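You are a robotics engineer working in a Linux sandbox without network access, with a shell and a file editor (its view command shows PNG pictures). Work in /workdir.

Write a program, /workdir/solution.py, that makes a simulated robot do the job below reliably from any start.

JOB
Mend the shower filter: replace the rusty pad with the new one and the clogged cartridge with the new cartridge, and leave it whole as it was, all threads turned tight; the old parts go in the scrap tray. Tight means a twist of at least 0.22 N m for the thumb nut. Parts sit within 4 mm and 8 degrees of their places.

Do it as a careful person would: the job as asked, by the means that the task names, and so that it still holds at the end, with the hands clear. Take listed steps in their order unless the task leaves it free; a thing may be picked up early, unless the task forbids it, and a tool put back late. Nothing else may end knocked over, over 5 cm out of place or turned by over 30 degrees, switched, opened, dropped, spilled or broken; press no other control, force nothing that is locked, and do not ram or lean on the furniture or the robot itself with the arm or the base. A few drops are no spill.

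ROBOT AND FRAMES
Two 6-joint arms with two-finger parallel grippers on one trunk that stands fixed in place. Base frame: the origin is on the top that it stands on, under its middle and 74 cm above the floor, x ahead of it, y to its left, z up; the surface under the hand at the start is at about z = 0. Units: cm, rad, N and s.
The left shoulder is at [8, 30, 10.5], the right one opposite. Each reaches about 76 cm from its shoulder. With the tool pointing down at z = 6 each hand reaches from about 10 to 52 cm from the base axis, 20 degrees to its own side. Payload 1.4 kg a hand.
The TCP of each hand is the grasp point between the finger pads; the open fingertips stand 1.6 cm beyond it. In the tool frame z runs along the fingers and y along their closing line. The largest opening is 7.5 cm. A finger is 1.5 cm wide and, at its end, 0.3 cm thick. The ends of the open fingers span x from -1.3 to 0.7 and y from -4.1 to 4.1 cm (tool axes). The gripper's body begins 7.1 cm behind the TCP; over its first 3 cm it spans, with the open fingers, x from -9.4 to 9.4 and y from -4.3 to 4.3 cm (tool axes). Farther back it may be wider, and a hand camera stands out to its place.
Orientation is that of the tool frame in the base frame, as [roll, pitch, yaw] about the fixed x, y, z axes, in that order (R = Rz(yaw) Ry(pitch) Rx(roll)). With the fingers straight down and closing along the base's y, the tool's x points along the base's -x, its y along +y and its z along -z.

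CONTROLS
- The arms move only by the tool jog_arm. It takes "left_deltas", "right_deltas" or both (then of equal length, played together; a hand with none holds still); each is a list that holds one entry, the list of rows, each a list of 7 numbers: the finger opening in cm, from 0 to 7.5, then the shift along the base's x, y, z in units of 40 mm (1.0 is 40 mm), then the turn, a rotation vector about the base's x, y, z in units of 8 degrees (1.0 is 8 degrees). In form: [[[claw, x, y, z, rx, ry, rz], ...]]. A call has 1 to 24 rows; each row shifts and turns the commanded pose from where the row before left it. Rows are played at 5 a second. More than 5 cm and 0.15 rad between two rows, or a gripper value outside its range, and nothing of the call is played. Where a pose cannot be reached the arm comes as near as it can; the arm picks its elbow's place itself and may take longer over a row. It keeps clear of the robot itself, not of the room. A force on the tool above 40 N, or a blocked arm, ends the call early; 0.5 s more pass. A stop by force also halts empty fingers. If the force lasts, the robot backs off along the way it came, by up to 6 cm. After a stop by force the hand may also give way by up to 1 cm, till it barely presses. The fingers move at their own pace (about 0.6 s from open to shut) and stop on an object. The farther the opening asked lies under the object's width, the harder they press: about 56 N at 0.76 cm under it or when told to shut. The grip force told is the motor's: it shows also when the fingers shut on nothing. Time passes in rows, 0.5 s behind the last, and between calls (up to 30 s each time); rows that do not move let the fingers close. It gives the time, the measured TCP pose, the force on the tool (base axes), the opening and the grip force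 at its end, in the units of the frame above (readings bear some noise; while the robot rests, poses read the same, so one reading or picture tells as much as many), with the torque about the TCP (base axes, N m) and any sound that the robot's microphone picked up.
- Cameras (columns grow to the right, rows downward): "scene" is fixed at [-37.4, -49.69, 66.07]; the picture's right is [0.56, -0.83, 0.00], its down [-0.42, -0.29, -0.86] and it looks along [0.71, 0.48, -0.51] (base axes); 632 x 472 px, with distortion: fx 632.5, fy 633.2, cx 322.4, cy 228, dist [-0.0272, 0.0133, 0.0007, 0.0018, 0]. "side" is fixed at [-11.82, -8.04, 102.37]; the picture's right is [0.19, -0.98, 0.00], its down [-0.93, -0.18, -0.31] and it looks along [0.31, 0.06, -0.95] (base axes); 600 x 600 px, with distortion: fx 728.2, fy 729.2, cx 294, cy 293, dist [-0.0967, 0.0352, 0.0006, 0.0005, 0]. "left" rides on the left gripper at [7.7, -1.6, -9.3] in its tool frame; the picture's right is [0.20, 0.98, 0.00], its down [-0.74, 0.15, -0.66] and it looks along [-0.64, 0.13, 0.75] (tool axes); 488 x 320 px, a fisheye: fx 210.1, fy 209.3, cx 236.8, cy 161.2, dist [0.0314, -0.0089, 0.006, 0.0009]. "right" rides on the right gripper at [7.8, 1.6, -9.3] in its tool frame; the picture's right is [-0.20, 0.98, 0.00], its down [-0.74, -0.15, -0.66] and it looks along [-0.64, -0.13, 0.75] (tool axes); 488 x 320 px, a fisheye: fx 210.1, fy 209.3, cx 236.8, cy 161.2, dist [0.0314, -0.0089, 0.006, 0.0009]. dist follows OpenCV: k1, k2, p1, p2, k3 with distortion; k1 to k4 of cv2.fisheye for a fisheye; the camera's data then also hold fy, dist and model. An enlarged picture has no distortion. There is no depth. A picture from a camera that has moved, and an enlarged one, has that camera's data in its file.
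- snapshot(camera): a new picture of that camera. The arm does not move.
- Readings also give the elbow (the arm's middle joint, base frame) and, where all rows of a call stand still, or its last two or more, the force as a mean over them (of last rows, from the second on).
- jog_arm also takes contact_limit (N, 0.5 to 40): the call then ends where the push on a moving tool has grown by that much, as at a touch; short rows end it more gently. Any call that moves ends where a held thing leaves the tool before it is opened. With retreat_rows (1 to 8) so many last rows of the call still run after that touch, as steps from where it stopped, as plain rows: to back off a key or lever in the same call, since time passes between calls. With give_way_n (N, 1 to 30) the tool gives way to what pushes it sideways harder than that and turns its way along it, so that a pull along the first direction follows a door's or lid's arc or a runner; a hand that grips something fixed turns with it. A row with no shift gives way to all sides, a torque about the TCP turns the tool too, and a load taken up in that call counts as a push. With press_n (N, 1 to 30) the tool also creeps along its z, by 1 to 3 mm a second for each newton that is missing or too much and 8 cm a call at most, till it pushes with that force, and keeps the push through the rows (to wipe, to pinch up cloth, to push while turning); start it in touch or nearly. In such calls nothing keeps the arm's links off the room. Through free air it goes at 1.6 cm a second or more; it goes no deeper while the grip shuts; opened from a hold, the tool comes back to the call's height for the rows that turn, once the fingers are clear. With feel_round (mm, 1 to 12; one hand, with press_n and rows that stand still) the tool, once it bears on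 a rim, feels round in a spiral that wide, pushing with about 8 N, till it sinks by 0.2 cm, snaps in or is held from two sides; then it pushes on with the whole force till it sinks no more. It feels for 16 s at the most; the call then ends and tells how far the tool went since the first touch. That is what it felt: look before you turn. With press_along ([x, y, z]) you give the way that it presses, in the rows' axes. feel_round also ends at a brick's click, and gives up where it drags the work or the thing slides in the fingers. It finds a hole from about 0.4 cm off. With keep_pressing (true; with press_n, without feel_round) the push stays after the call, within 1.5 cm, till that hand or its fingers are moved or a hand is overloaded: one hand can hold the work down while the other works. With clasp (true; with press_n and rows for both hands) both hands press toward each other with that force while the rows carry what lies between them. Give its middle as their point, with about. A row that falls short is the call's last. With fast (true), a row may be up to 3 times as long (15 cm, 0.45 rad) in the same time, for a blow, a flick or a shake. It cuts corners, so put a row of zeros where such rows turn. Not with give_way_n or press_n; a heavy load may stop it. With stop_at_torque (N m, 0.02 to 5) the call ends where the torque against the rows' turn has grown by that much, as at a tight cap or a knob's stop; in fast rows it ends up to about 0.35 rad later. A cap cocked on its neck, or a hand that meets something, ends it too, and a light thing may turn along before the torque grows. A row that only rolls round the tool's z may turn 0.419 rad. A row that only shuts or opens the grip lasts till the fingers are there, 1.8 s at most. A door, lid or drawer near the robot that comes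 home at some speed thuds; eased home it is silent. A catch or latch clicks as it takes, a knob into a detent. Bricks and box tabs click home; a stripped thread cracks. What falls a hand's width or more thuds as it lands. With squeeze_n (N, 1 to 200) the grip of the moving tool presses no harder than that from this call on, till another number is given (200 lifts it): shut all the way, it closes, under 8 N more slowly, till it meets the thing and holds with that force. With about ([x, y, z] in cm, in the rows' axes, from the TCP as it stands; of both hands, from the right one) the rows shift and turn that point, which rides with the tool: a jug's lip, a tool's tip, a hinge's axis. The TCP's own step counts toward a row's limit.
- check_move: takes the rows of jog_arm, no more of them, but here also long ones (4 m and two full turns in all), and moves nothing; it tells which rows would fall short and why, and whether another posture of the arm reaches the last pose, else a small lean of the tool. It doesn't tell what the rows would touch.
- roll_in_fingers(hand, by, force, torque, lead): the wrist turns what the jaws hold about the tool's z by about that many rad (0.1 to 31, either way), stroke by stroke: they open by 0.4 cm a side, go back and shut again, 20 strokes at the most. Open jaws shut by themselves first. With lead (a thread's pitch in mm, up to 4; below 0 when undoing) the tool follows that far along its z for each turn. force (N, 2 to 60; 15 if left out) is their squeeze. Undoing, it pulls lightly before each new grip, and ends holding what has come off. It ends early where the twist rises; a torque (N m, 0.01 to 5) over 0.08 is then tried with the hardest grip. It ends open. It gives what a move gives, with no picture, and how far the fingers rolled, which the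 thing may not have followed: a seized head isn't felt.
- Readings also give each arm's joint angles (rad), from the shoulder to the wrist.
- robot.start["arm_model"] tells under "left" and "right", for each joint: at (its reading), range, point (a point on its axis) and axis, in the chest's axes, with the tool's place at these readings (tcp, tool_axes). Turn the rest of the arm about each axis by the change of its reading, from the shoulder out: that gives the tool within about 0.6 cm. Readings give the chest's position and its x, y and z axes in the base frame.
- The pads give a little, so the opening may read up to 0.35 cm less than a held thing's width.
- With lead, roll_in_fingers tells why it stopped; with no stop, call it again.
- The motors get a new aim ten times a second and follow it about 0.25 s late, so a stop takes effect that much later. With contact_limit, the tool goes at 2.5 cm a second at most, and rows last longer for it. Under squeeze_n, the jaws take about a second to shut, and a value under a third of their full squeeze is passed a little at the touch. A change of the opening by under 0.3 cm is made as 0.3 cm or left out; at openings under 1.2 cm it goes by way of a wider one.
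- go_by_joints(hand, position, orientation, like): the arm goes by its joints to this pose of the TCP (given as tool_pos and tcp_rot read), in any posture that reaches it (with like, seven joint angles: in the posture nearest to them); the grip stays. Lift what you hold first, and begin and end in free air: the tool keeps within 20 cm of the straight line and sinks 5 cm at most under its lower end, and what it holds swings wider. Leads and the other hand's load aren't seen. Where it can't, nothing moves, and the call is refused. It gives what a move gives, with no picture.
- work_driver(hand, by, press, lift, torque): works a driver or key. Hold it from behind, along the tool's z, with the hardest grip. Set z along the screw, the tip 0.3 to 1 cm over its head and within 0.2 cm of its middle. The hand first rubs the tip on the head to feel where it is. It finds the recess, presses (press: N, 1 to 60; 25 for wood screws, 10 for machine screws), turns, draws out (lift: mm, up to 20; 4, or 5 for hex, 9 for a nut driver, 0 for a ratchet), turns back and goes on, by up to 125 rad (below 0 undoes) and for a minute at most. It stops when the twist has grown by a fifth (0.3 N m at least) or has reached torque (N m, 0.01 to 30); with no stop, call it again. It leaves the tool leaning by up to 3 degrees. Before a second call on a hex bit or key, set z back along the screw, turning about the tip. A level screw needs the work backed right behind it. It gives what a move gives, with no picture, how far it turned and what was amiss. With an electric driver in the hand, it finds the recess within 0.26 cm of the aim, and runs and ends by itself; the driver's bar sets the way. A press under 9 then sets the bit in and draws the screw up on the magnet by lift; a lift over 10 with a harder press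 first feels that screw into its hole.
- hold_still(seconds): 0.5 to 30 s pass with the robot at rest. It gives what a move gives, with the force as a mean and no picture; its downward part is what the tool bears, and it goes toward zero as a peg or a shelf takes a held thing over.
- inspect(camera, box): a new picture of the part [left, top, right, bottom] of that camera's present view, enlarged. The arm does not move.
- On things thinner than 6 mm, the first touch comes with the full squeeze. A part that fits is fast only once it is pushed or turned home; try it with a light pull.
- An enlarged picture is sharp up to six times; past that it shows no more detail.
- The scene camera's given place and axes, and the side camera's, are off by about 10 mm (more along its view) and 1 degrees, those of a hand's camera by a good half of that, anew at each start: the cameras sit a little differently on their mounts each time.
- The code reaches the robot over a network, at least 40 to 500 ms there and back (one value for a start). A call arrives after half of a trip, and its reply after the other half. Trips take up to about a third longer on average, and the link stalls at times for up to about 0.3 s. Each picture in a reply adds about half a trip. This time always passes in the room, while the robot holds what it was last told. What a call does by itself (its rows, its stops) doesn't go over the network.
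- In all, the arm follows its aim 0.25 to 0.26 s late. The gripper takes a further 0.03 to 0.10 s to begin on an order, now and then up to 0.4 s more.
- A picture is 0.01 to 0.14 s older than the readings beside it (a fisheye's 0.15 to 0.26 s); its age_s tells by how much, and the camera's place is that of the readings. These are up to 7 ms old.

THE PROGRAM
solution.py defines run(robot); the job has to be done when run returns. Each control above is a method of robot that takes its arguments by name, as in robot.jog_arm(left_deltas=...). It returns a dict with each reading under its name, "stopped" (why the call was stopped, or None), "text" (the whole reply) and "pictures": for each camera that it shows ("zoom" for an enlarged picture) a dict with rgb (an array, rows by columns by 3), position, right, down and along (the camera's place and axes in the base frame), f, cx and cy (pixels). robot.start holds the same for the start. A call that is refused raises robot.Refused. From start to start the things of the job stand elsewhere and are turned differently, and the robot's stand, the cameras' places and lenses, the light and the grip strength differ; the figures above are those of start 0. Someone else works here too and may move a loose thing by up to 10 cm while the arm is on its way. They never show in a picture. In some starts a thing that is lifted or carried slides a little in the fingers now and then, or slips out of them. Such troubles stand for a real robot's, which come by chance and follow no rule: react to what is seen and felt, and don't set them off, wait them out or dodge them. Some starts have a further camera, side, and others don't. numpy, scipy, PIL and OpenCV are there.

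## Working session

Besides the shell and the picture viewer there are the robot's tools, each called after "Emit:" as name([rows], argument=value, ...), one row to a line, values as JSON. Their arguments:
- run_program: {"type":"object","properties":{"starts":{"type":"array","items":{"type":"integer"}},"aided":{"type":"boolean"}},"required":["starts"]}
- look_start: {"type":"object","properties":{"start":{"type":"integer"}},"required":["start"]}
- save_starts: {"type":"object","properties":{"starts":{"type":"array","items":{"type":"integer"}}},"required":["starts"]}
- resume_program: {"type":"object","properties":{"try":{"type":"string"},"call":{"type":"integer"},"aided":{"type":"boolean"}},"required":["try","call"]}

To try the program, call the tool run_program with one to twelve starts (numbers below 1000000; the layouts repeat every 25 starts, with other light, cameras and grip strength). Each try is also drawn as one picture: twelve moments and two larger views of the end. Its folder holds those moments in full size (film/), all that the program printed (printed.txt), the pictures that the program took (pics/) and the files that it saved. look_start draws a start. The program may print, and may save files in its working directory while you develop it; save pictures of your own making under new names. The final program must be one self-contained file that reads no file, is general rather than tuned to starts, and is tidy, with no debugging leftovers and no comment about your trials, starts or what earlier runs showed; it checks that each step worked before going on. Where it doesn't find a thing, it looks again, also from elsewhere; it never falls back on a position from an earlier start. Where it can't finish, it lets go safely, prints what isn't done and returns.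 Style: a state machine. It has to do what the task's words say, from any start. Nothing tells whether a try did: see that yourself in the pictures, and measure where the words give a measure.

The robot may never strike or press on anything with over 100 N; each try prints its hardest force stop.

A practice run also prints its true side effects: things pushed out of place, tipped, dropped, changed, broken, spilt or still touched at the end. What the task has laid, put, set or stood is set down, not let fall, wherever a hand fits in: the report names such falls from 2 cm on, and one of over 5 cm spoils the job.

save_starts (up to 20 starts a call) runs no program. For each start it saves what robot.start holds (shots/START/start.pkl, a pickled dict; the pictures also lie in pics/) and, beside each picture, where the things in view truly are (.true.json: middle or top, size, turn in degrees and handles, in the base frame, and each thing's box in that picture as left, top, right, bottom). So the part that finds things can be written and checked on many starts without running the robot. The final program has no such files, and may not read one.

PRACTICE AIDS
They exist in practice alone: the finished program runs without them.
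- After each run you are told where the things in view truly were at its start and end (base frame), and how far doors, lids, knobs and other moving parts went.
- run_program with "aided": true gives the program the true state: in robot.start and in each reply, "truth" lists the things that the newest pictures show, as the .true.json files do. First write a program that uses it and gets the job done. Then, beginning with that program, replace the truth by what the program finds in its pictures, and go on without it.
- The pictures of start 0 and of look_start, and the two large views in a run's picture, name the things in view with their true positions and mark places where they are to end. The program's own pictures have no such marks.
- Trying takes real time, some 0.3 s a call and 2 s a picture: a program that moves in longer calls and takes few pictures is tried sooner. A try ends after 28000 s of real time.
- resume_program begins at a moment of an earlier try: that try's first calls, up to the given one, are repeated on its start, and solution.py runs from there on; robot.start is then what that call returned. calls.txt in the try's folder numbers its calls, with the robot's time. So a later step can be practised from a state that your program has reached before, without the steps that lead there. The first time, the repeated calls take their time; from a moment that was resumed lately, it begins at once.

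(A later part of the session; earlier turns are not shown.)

View /workdir/view/a.png

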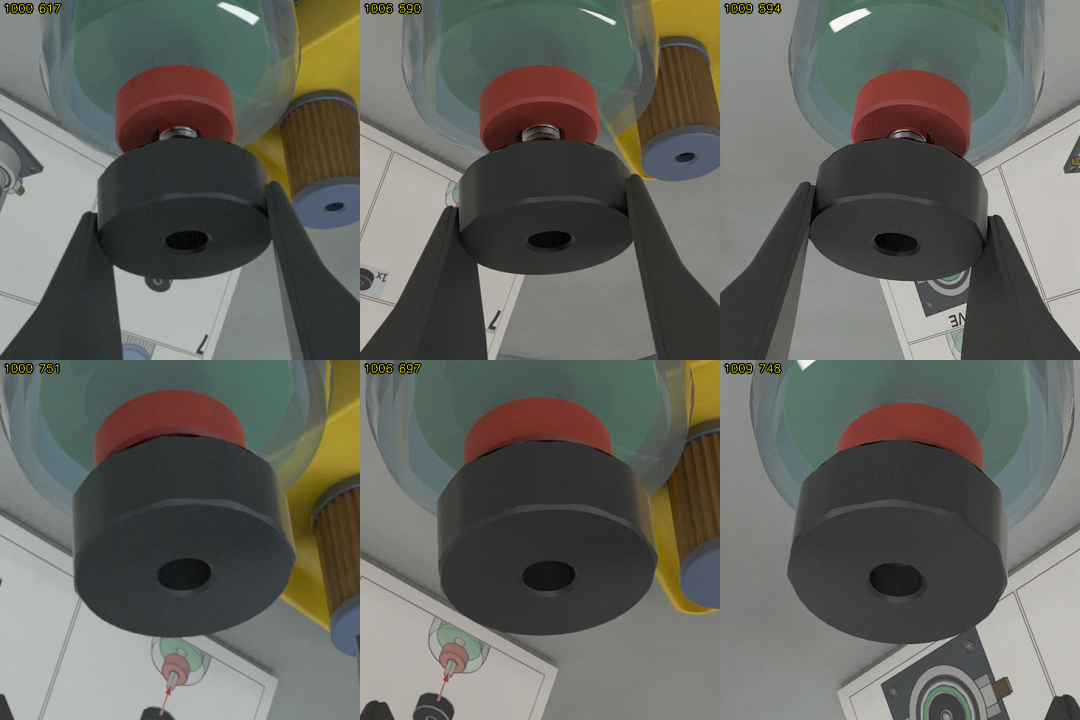

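```bash
cd /workdir; sed -n 620,1180p solution.py
```

```text
def cartridge_model(eye, count=48, caps="blue"):
    foot = joined(outline(puck(2.2, 0, 0.5), eye, count, 1), caps)
    return [joined(outline(puck(2.2, 5.5, 6.0), eye, count, 1), caps), hole(0.5, 5.97, eye, count),
            foot.clear_of(eye, [(2.05, 0.5, 5.5), (2.25, 5.5, 6.0)])]


def clogged_cartridge_model(eye, count=48):
    """From afar its dull caps tell less than its brown wall."""
    wall = joined(flanks(2.05, 0.6, 5.4, eye, count // 4), "rust")
    return [*cartridge_model(eye, count, "slate"), wall.clear_of(eye, [(2.25, 5.5, 6.0)])]


def new_pad_model(eye, count=48):
    return [joined([circle(2.13, 1.97, count)], "bright"), hole(0.5, 1.97, eye, count, weight=1.0)]


def pad_model(eye, count=48):
    return [joined(outline(puck(2.15, 0, 2), eye, count, count // 12), "any"), hole(0.5, 1.97, eye, count, weight=1.0)]


def mapped(edges, matrix, shift):
    return [Edges(e.points @ matrix.T + shift, e.along @ matrix.T, e.outward @ matrix.T, e.channel, e.weight)
            for e in edges]


# ---------------------------------------------------------------- what stands in the way

@dataclass
class Post:
    """An upright cylinder that stands on the table."""
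    pos: np.ndarray
    radius: float
    top: float

    def distance(self, points):
        out, above = length(points[..., :2] - self.pos[:2]) - self.radius, points[..., 2] - self.top
        return np.hypot(np.maximum(out, 0), np.maximum(above, 0)) + np.minimum(np.maximum(out, above), 0)


class Block:
    """A convex body, given in its own frame by its faces (outward normal, a point on the face)."""

    def __init__(self, faces, rot, pos):
        normals, points = (np.array(column, float) for column in zip(*faces))
        self.normals = unit(normals) @ rot.T
        self.levels = (self.normals * (points @ rot.T + pos)).sum(1)

    def distance(self, points):
        return (points @ self.normals.T - self.levels).max(-1)

    def hides(self, points, eye):
        near, far = self.normals @ eye - self.levels, points @ self.normals.T - self.levels
        crossing = near / np.where(np.abs(near - far) < 1e-9, 1e-9, near - far)
        first = np.where(near > 0, np.where(far < 0, crossing, np.inf), 0).max(-1)
        return first < np.where((near <= 0) & (far > 0), crossing, 1).min(-1)


@dataclass
class Balls:
    centres: np.ndarray
    radii: np.ndarray

    def distance(self, points):
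        return (cdist(points.reshape(-1, 3), self.centres) - self.radii).min(1).reshape(points.shape[:-1])

    def hides(self, points, eye):
        return (length(np.cross(unit(points - eye)[..., None, :], self.centres - eye)) < self.radii).any(-1)


def box(low, high, yaw, pos):
    return Block([(-axis, low) for axis in np.eye(3)] + [(axis, high) for axis in np.eye(3)], about_z(yaw), pos)


def leaflet_block(yaw, pos):
    low, high = (-10, -21.5, 0), (10, 21.5, 26.8)
    faces = [(-axis, low) for axis in np.eye(3)] + [(axis, high) for axis in np.eye(3)]
    return Block(faces + [((-26.5, 0, 15.15), low)], about_z(yaw), pos)


def hand_blocks(width, rot, pos):
    """What may hide things from the hand's camera: the gripper's body and the two fingers."""
    body = [((0, 0, 1), (0, 0, -6.8)), ((0, 0, -1), (0, 0, -15)), ((1, 0, 0), (1.2, 0, 0)), ((-1, 0, 0), (-10, 0, 0)),
            ((0, 1, 0), (0, 5.5, 0)), ((0, -1, 0), (0, -5.5, 0))]
    fingers = [[((0, -s, 0), (0, s * width / 2, 0)), ((0, s, 0.3), (0, s * (width / 2 + 0.42), 1.6)),
                ((1, 0, 0), (0.65, 0, 0)), ((0, 0, 1), (0, 0, 1.75)), ((-3.1, 0, 2.63), (-0.9, 0, 1.65))]
               for s in (-1, 1)]
    return [Block(faces, rot, pos) for faces in (body, *fingers)]


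def hand_balls(width, camera_y):
    """Balls (x, y, z, radius) in the tool's frame that fill fingers, gripper and camera."""
    finger = [(0.25, 0.17, 1.3, 0.33), (-0.55, 0.17, 1.3, 0.33), (0.05, 0.3, 0.1, 0.55), (-1.6, 0.3, -0.1, 0.55),
              (-0.1, 0.5, -1.5, 0.7), (-3.0, 0.6, -1.9, 0.75), (-0.5, 1.0, -3.8, 1.2), (-5.2, 1.0, -3.7, 1.2),
              (-8.3, 1.0, -4.7, 1.2)]
    balls = [(x, s * (width / 2 + y), z, radius) for x, y, z, radius in finger for s in (-1, 1)]
    balls += [(x, y, -7.7, 1.9) for x in (-1.2, -4.45, -7.7) for y in (-2.7, 0, 2.7)]
    balls += [(-4.45, 0, -12, 3.2), (-4.45, 0, -16.4, 3.8), (1, camera_y / 2, -12.4, 1.2), (4.5, camera_y, -11.8, 1.5),
              (8.5, camera_y, -10.2, 2.4)]
    return np.array(balls)


def cheapest_path(nodes, scale, unease, blocked):
    """A chain of free straight legs from the first node to the second; legs are tested only as they are wanted."""
    points = nodes * scale
    spans = length(points[:, None] - points) + 1e-6
    costs, free = spans ** 1.1 * (1 + unease[:, None] + unease) + 2, set()
    for _ in range(500):
        totals, previous = dijkstra(costs, indices=1, return_predecessors=True)
        if not np.isfinite(totals[0]):
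            return None
        path = [0]
        while path[-1] != 1:
            path.append(previous[path[-1]])
        for a, b in set(zip(path, path[1:])) - free:
            steps = np.linspace(nodes[a], nodes[b], int(spans[a, b] / 1.2) + 2)
            hits = steps[blocked(steps)]
            if len(hits):
                away = length(points - hits[len(hits) // 2] * scale)
                costs *= np.where((away[:, None] + away) ** 2 - spans ** 2 < 4 * 2.5 ** 2, 1.6, 1)
                costs[a, b] = costs[b, a] = np.inf
            else:
                free.add((a, b))
        if free >= set(zip(path, path[1:])):
            return nodes[path]
    return None


# ---------------------------------------------------------------- an arm

OPEN = 7.5
HARDEST = 200
ROUTE_TRIALS = (0, 0.0, 1.8), (200, 0.6, 1.8), (400, 1.0, 1.8), (600, 1.5, 1.8), (400, 0.7, 1.2), (600, 1.3, 0.9)
JOINT_MARGIN = 0.02
DRAG = np.array([3.0, 6.0, 5.0, 3.5, 4.5, 3.5]) * 1e-3     # how far friction holds each joint behind its aim
STANCE_SCALE = np.array([30, 1, 1, 12, 15, 15])
LEVERS = np.array([35, 35, 30, 18, 14, 10])               # about how far each joint moves the hand for one rad
NO_LOAD = np.zeros((0, 4))
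BATCH = 400                                               # postures that are tested at once


class Arm:
    """An arm with its hand camera. A posture is its six joint readings; a stance is the (bearing, radius, height,
    yaw, tilt, lean) of its tool about its foot, the yaw being counted from the bearing."""

    def __init__(self, robot, side, obstacles):
        self.robot, self.side, self.obstacles = robot, side, obstacles
        self.chain = Chain(robot.start, side)
        self.foot = at_height(self.chain.points[0], 0)
        self.q, self.slack, self.drag = self.chain.zero, np.zeros(6), np.zeros(6)
        self.claw, self.load, self.load_width = OPEN, NO_LOAD, 0.0
        self.random = np.random.default_rng(0)
        self.note(robot.start)
        self.visited, self.shunned = [self.q], []
        self.lens = robot.start["pictures"][side]
        view, rot = View(self.lens), self.read_rot
        self.calibration = Calibration(self.chain, (view.eye - self.read_pos) @ rot, view.axes @ rot)

    # ---- readings

    def note(self, reply):
        def reading(name):
            return np.array(reply[f"{self.side}_{name}"], float)
        self.read_pos, self.read_rot = reading("tool_pos"), Rotation.from_euler("xyz", reading("tcp_rot")).as_matrix()
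        q = solve_joints(self.chain.walk, self.read_pos, self.read_rot, reading("joint angles")[JOINTS])[0]
        self.q, self.slack = q, np.clip(self.slack + (q - self.q) / 0.004, -1, 1)
        self.width, self.torque = reading("width"), reading("torque")

    def walk(self, q):
        return self.calibration.walk(q, self.slack)

    def pose(self):
        return self.walk(self.q)[:2]

    # ---- pictures

    def view(self, picture, load=NO_LOAD):
        (pos, rot), (eye, axes) = self.pose(), self.calibration.mount()
        view = View(picture, pos + rot @ eye, axes @ rot.T)
        blocks = [*hand_blocks(self.width, rot, pos), Balls(load[:, :3] @ rot.T + pos, 1.35 * load[:, 3])]
        view.blocked = lambda points: np.any([block.hides(points, view.eye) for block in blocks], 0)
        return view

    def snapshot(self):
        return self.view(self.robot.snapshot(camera=self.side)["pictures"][self.side], self.load).mask_hand()

    def zoom(self, point, radius):
        """An enlarged picture of what lies within radius of the point."""
        view = self.view(self.lens)
        half = max(25.0, view.f * np.arctan(radius / length(point - view.eye)))
        size = np.array(view.rgb.shape[1::-1])
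        middle = np.clip(view.project(point), 20, size - 20)
        frame = [int(v) for v in (*np.maximum(middle - half, 0), *np.minimum(middle + half, size))]
        return self.view(self.robot.inspect(camera=self.side, box=frame)["pictures"]["zoom"])

    # ---- stances

    def stance(self, pos, rot):
        away = pos - self.foot
        turned = inverse(about_z(heading(away))) @ rot @ DOWN
        angles = Rotation.from_matrix(turned.reshape(-1, 3, 3)).as_euler("ZYX").reshape(pos.shape) * [1, 1, -1]
        return np.concatenate([np.stack([heading(away), length(away[..., :2]), pos[..., 2]], -1), angles], -1)

    def pose_at(self, stances):
        bearing, radius, z, yaw, tilt, lean = np.moveaxis(stances, -1, 0)
        pos = self.foot + np.stack([radius * np.cos(bearing), radius * np.sin(bearing), z], -1)
        return pos, tool_rot(bearing + yaw, tilt, lean)

    def mirrored(self, stance):
        """A stance whose bearing counts toward the robot's middle, for this arm."""
        return np.array(stance) * [-np.sign(self.foot[1]), 1, 1, 1, 1, 1]

    def bearing(self, point):
        return heading(point - self.foot)

    def yaw_at(self, point):
        """The tool's yaw, counted from the point's bearing."""
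        return wrap(heading(self.pose()[1][:, 1]) - np.pi / 2 - self.bearing(point))

    def reach(self, stances):
        """The joint readings at these stances, and how far they stay from the joints' limits."""
        guess = np.broadcast_to(self.chain.zero, stances.shape) * [0, 1, 1, 1, 1, 0]
        guess[..., [0, 5]] = stances[..., [0, 3]] * np.sign(self.chain.axes[[0, 5], 2])
        q, solved = solve_joints(self.walk, *self.pose_at(stances), guess)
        return q, np.where(solved, self.chain.margin(q), -1.0)

    def limb_balls(self, joints, upper_arm):
        """The centres of the balls that fill the upper arm, or the forearm and wrist."""
        ends = [(1, 2, 6)] if upper_arm else [(2, 3, 6), (3, 4, 2)]
        return np.concatenate([joints[..., a, None, :] + np.linspace(0, 1, count)[:, None]
                               * (joints[..., b, None, :] - joints[..., a, None, :]) for a, b, count in ends], -2)

    def hand(self, width=None, load=None):
        balls = hand_balls(self.width if width is None else width, self.calibration.eye[1])
        return np.vstack([balls, self.load if load is None else load])

    def body(self, q):
        """The arm as an obstacle."""
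        pos, rot, joints, _ = self.walk(q)
        hand = self.hand()[self.hand()[:, 3] > 0.6]
        limbs = np.vstack([self.limb_balls(joints, True), self.limb_balls(joints, False)])
        return Balls(np.vstack([hand[:, :3] @ rot.T + pos, limbs]), np.r_[hand[:, 3] + 1.5, np.full(len(limbs), 6.0)])

    def gaps(self, q, obstacles, hand=None):
        """The gap of each ball of hand and forearm to the obstacles; for the hand, its own upper arm is one."""
        hand = self.hand() if hand is None else hand
        if q.size > 6 * BATCH:
            batches = np.array_split(q.reshape(-1, 6), q.size // (6 * BATCH) + 1)
            return np.vstack([self.gaps(batch, obstacles, hand) for batch in batches]).reshape(*q.shape[:-1], -1)
        pos, rot, joints, _ = self.walk(q)
        centres = hand[:, :3] @ inverse(rot) + pos[..., None, :]
        upper_arm, forearm = self.limb_balls(joints, True), self.limb_balls(joints, False)
        own = length(centres[..., None, :] - upper_arm[..., None, :, :]).min(-1) - 4.7
        centres, radii = np.concatenate([centres, forearm], -2), np.r_[hand[:, 3], np.full(forearm.shape[-2], 4.2)]
        distances = np.min([obstacle.distance(centres) for obstacle in obstacles], 0)
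        distances[..., :len(hand)] = np.minimum(distances[..., :len(hand)], own)
        return distances - radii

    def clearance(self, stances, obstacles, hand=None):
        """The gap and the joints' margin at these stances."""
        q, margin = self.reach(stances)
        return self.gaps(q, obstacles, hand).min(-1), margin

    def viewpoints(self, target, radius, distances, careful=False):
        """Free stances from which the camera has what lies within radius of the target in the clear part of its
        picture. A careful arm stays high and near its foot."""
        low, high = ([-0.9, 16, 18, -1, -0.5, 0], [0.9, 21, 27, 1, 0.2, 0]) if careful else (
            [-0.9, 15, 14, -2, -0.65, 0], [0.9, 45, 30, 2, 0.4, 0])
        stances = self.random.uniform(low, high, (25000, 6)) + self.bearing(target) * np.eye(6)[0]
        (pos, rot), (eye, axes) = self.pose_at(stances), self.calibration.mount()
        sight = apply(axes @ inverse(rot), target - pos - apply(rot, eye))
        (across, up), half = np.arctan2(sight[:, :2] * [1, -1], sight[:, 2:]).T, np.arctan(radius / length(sight))
        stances = stances[(np.abs(across) + half < deg(45)) & (up + half < deg(42)) & (up - half / 2 > deg(4))
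                          & (length(sight) > distances[0]) & (length(sight) < distances[1])][:600]
        if len(stances):
            gap, margin = self.clearance(stances, self.obstacles(self))
            stances = stances[(gap > (4.5 if careful else 3)) & (margin > 0.06)]
        return stances

    def posture(self, stances):
        """The joint readings at these stances, or as near them as the joints allow."""
        return np.clip(self.reach(stances)[0], self.chain.low + JOINT_MARGIN, self.chain.high - JOINT_MARGIN)

    def route(self, goal):
        """Postures that lead to the goal's clear of everything; a load is kept low and upright where it can be."""
        ends, obstacles = np.array([self.q, goal]), self.obstacles(self)
        gaps, (first, last) = self.gaps(ends, obstacles), self.stance(*self.walk(ends)[:2])
        gaps = np.minimum(gaps, np.maximum(gaps.min(1, keepdims=True), 1.3))

        def blocked(q):
            away = length((q[:, None] - ends) * LEVERS)[..., None]
            return (self.gaps(q, obstacles) < np.minimum(clearance, (gaps - 0.15 + 0.15 * away).min(1))).any(1)

        for count, scatter, clearance in ROUTE_TRIALS if gaps[1].min() > 0 else ():
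            nodes = ends
            if count:
                mixes = 1.6 * self.random.random((count, 1)) + self.random.normal(-0.3, 0.25, (count, 6))
                noise = self.random.normal(0, scatter, (count, 6)) * [0.22, 7, 8, 0.6, 0.3, 0]
                noise[:, 2] = np.abs(noise[:, 2])
                stances = first + np.clip(mixes, 0, 1) * (last - first) + noise * (self.random.random((count, 6)) < 0.6)
                stances[::6, 2], stances[::6, 4] = self.random.uniform(18, 26, len(stances[::6])), deg(-25)
                postures = self.posture(stances)
                nodes = np.vstack([ends, postures[~blocked(postures)]])
            stances = self.stance(*self.walk(nodes)[:2])
            unease = (0.04 * stances[:, 2] + length(stances[:, 4:] - last[4:])) * bool(len(self.load))
            path = cheapest_path(nodes, LEVERS, unease, blocked)
            if path is not None:
                return path
        self.shunned.append(last)
        raise Trouble(f"the {self.side} arm finds no free way")

    # ---- motion

    def jog(self, rows, **limits):
        """Plays rows of (shift, turn); returns why the robot stopped them, if it did."""
        rows = [[float(self.claw), *map(float, row[:3] / 4), *map(float, row[3:] / deg(8))] for row in rows]
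        for i in range(0, len(rows), 24):
            reply = self.robot.jog_arm(**{self.side + "_deltas": [rows[i:i + 24]]}, **limits)
            self.note(reply)
            if len(self.load) and self.width < self.load_width - 0.8:
                self.load = NO_LOAD
                raise Trouble(f"the {self.side} hand has lost its load")
            if reply["stopped"]:
                return reply["stopped"]
        return None

    def follow(self, q, step=3.0, turn_step=0.12, rest=1, **limits):
        """Goes through closely spaced postures, of which the first is about the present one, easing in and out."""
        q = np.vstack([self.q, np.clip(q, self.chain.low, self.chain.high)])
        pos, rot = self.chain.walk(q)[:2]
        shifts, turns = length(np.diff(pos, axis=0)), length(turn_of(rot[1:] @ inverse(rot[:-1])))
        times = np.r_[0, np.cumsum(np.maximum(shifts / step, turns / turn_step))]
        count = int(times[-1]) + (3 if times[-1] > 2 else 1)
        pace = np.minimum(np.minimum(np.arange(1, count + 1), np.arange(count, 0, -1)), 2.5)
        moments = np.r_[0, np.cumsum(pace)] / pace.sum() * times[-1]
        q = np.stack([np.interp(moments, times, column) for column in q.T], -1)
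        drags = [self.drag]
        for change in np.diff(q, axis=0):
            drags.append(np.clip(drags[-1] + 2 * change, -DRAG, DRAG))
        pos, rot = self.chain.walk(q + drags - self.drag)[:2]
        self.drag = drags[-1]
        rows = np.c_[np.diff(pos, axis=0), turn_of(rot[1:] @ inverse(rot[:-1]))]
        return self.jog(np.vstack([rows, np.zeros((rest, 6))]), **limits)

    def trace(self, pos, rot, **options):
        """Goes through closely spaced poses."""
        return self.follow(solve_joints(self.walk, pos, rot, self.reach(self.stance(pos, rot))[0])[0], **options)

    def line(self, pos, rot=None, **options):
        """Goes straight to a pose."""
        here, facing = self.pose()
        swing = np.zeros(3) if rot is None else turn_of(rot @ facing.T)
        shares = np.linspace(0, 1, int(length(pos - here) + 10 * length(swing)) + 2)[:, None]
        return self.trace(here + shares * (pos - here), turn(shares * swing) @ facing, **options)

    def settle(self, pos, rot, tolerance=0.1, tries=6):
        """Corrects what the soft joints have left undone."""
        for _ in range(tries):
            here, facing = self.pose()
            miss, twist = length((pos - here) * [1, 1, 0.6]), length(turn_of(rot @ facing.T))
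            if miss < tolerance and twist < 0.01 + 0.1 * tolerance:
                break
            self.line(pos, rot, step=1.5, rest=0)

    def reach_for(self, pos, rot=None, **options):
        """Goes straight to a pose, where nothing should stop it."""
        stopped = self.line(pos, rot, **options)
        if stopped:
            raise Trouble(f"the {self.side} arm was stopped: {stopped}")

    def shift(self, way, **options):
        self.reach_for(self.pose()[0] + way, **options)

    def rise(self, height, **options):
        self.shift(height * UP, **options)

    def lower(self, pos, rot, step=1.3):
        """Goes down to a pose a stretch at a time, and no farther once more than friction holds the hand back."""
        lag = max(0.7, 0.022 * self.stance(pos, rot)[1])
        for stretches in range(int((self.pose()[0][2] - pos[2]) / 2.5) + 1, 0, -1):
            aim = at_height(pos, pos[2] + (self.pose()[0][2] - pos[2]) * (stretches - 1) / stretches)
            if self.line(aim, rot, step=step) or self.pose()[0][2] > aim[2] + lag:
                self.shunned.append(self.stance(pos, rot))
                raise Trouble(f"something holds the {self.side} hand back")

    def touch_down(self, depth):
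        """Sinks in small steps until the hand falls behind its aim, then takes its weight off again; tells whether
        it touched within depth."""
        self.rise(-0.5, rest=0)
        start = self.pose()[0][2]
        for sunk in np.arange(0.3, depth - 0.5, 0.3):
            self.rise(-0.3, rest=0)
            behind = self.pose()[0][2] - (start - sunk)
            if behind > 0.3:
                self.rise(behind, rest=0)
                return True
        return False

    def swing(self, axis, yaw, rise=0.0, **options):
        """Goes round an upright axis to this yaw."""
        pos, rot = self.pose()
        shares = np.linspace(0, 1, 30)
        turns = about_z(shares * (yaw - self.yaw_at(axis)))
        return self.trace(axis + apply(turns, pos - axis) + np.outer(shares * rise, UP), turns @ rot, **options)

    def travel(self, pos, rot):
        self.travel_to(self.stance(pos, rot), 0.0)

    def travel_to(self, stance, near_enough=0.1):
        goal = self.posture(stance)
        if np.abs(goal - self.q).max() > near_enough:
            corners = self.route(goal)
            postures = np.vstack([np.linspace(a, b, 25) for a, b in zip(corners, corners[1:])])
            stopped = self.follow(postures, step=2.5 if len(self.load) else 3.8)
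            if stopped:
                raise Trouble(f"the {self.side} arm was stopped on its way: {stopped}")

    def grip(self, opening, squeeze=HARDEST):
        self.claw, self.load = min(opening, OPEN), NO_LOAD
        self.jog(np.zeros((1, 6)), squeeze_n=squeeze)


# ---------------------------------------------------------------- the parts, and the bench that they stand on

TIP = 16.3                  # the height of the rod's end
OVER_TIP = 1.3              # how far above it a part is carried
HANGING = 6.5               # the height of the bell's mouth when its roof rests on the rod's end
FILTER_BOXES = (4.5, 5, 0.8), (1.4, 6.2, 3.6)
TRAY_FLOOR = 0.4
PAD_MIDDLE = 0.76           # from the finger tips
FAIR_FIT, GOOD_FIT, SURE_FIT = 0.43, 0.55, 0.72
GUESSES = 4                 # how many of a picture's likely places get a close look
PITCH = 0.125
NUT_TRAVEL = 0.78           # from its seat to the end of the thread
YAWS = deg(np.r_[-135, -127.5, -120:121:15, 127.5, 135])
TABLE_MIDDLE, TABLE_SPAN = np.array([22.0, 0.0, 0.0]), (28, 54)
LEAFLET_MIDDLE, LEAFLET_SPAN = np.array([52.0, 0.0, 0.0]), (20, 32)
LOOKOUTS = [(0.6, 17, 22, 0, -0.31, 0), (1.25, 17, 22, 0, -0.31, 0), (-0.1, 17, 22, 0, -0.31, 0),
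            (-0.6, 19, 21, 0, -0.2, 0), (0.2, 20, 21, 0, -0.12, 0), (0.9, 20, 21, 0, -0.12, 0)]
REST = (-0.7, 20, 24, 0, -0.4, 0)


@dataclass
class Hold:
    """The pose of a part's base in the tool's frame."""
    rot: np.ndarray
    pos: np.ndarray

    def tool(self, arm, base, yaw):
        """The tool's pose that rests the part on base; the yaw is counted from the base's bearing."""
        rot = about_z(arm.bearing(base) + yaw) @ self.rot.T
        return base - apply(rot, self.pos), rot


@dataclass(eq=False)
class Part:
    """A round part. It rests on its base, the point under its middle, tipped toward its yaw by its pitch: 0 degrees
    when it stands, 90 or -90 when it lies, 180 upside down. Its place is rod, table, tray, hand or unknown."""
    name: str
    model: object
    radius: float
    height: float
    seat: float             # the height of its base on the rod
    grip: float             # how far above its base the finger tips take it
    squeeze: float
    rod_tilts: tuple        # the tool's tilts, in degrees, that keep the gripper clear of the rod
    tilts: tuple
    place: str = "rod"
    base: np.ndarray = None
    pitch: int = 0
    yaw: float = 0.0
    soft: bool = False
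    rusty: bool = None      # tells an old part from the new one of the same shape
    sided: bool = False     # whether its ends differ
    held_model: object = None
    tipped_model: object = None
    rough_model: object = None
    gates: tuple = (TIP,)   # the heights of its base at which it may catch on its way down the rod

    @property
    def opening(self):
        return 2 * self.radius + 1.7

    @property
    def size(self):
        return np.hypot(self.radius, self.height / 2)

    @property
    def level(self):
        """The height of its top in the whole filter."""
        return self.seat + self.height

    @property
    def hangs(self):
        return self.place == "rod" and self.base is not None and self.base[2] > self.seat + 1

    @property
    def lying(self):
        return abs(self.pitch) == 90

    @property
    def top(self):
        return 2 * self.radius if self.lying else self.height

    @property
    def footprint(self):
        return self.size if self.lying else self.radius

    @property
    def slip(self):
        """How far it may slide down in the fingers and still be held."""
        return 0.75 * (self.top - self.tips()[2])

    def tipped(self, angle):
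        return replace(self, pitch=(self.pitch + angle + 90) % 360 - 90)

    def ways(self):
        """All pitches and yaws that describe it as it rests."""
        if not self.lying:
            return [self]
        ways = [self, replace(self.tipped(180), yaw=self.yaw + np.pi)]
        return ways if self.sided else ways + [way.tipped(180) for way in ways]

    def frame(self):
        """The rotation and position of its own frame in that of its base."""
        rot = turn([0, deg(self.pitch), 0])
        return rot, self.top / 2 * UP - self.height / 2 * rot[:, 2]

    def edges(self, eye, count=48):
        if self.pitch * eye[0] < 0 and not self.sided:
            return self.tipped(180).edges(eye, count)
        rot, pos = self.frame()
        special = self.tipped_model if self.pitch else self.held_model if self.place == "hand" else None
        return mapped((special or self.model)(rot.T @ (eye - pos), count), rot, pos)

    def tips(self):
        """Where the finger tips take it, seen from its base."""
        if self.lying:
            rot, pos = self.frame()
            return pos + (self.grip + PAD_MIDDLE) * rot[:, 2] - PAD_MIDDLE * UP
        return UP * (min(self.grip, self.height - 1.38) if self.pitch else self.grip)

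    def hold(self, tilt, lean=0):
        """The hold at a tilt of the tool; a part that lies may also be taken with the tool leaning round it."""
        rot = tool_rot(0.0, deg(tilt)).T
        middle = [-0.18 - PAD_MIDDLE * deg(tilt), 0, 1.6] + rot @ (self.top / 2 * UP - self.tips())
        rot = rot @ turn([deg(lean), 0, 0])
        return Hold(rot, middle - self.top / 2 * rot[:, 2])

    def yaws(self, arm):
        """The yaws from which it can be taken."""
        return wrap(self.yaw - arm.bearing(self.base[None])) if self.lying else YAWS

    def hover(self, place):
        """How far above its grip the hand, full or empty, is clear of the place."""
        above = self.top - self.tips()[2]
        if place == "rod":
            return max(TIP + OVER_TIP - (HANGING if self.hangs else self.seat), above + 1.6)
        return max(above + 2.4, 4.6 if place == "tray" else 3.0)

    def balls(self, hold):
```

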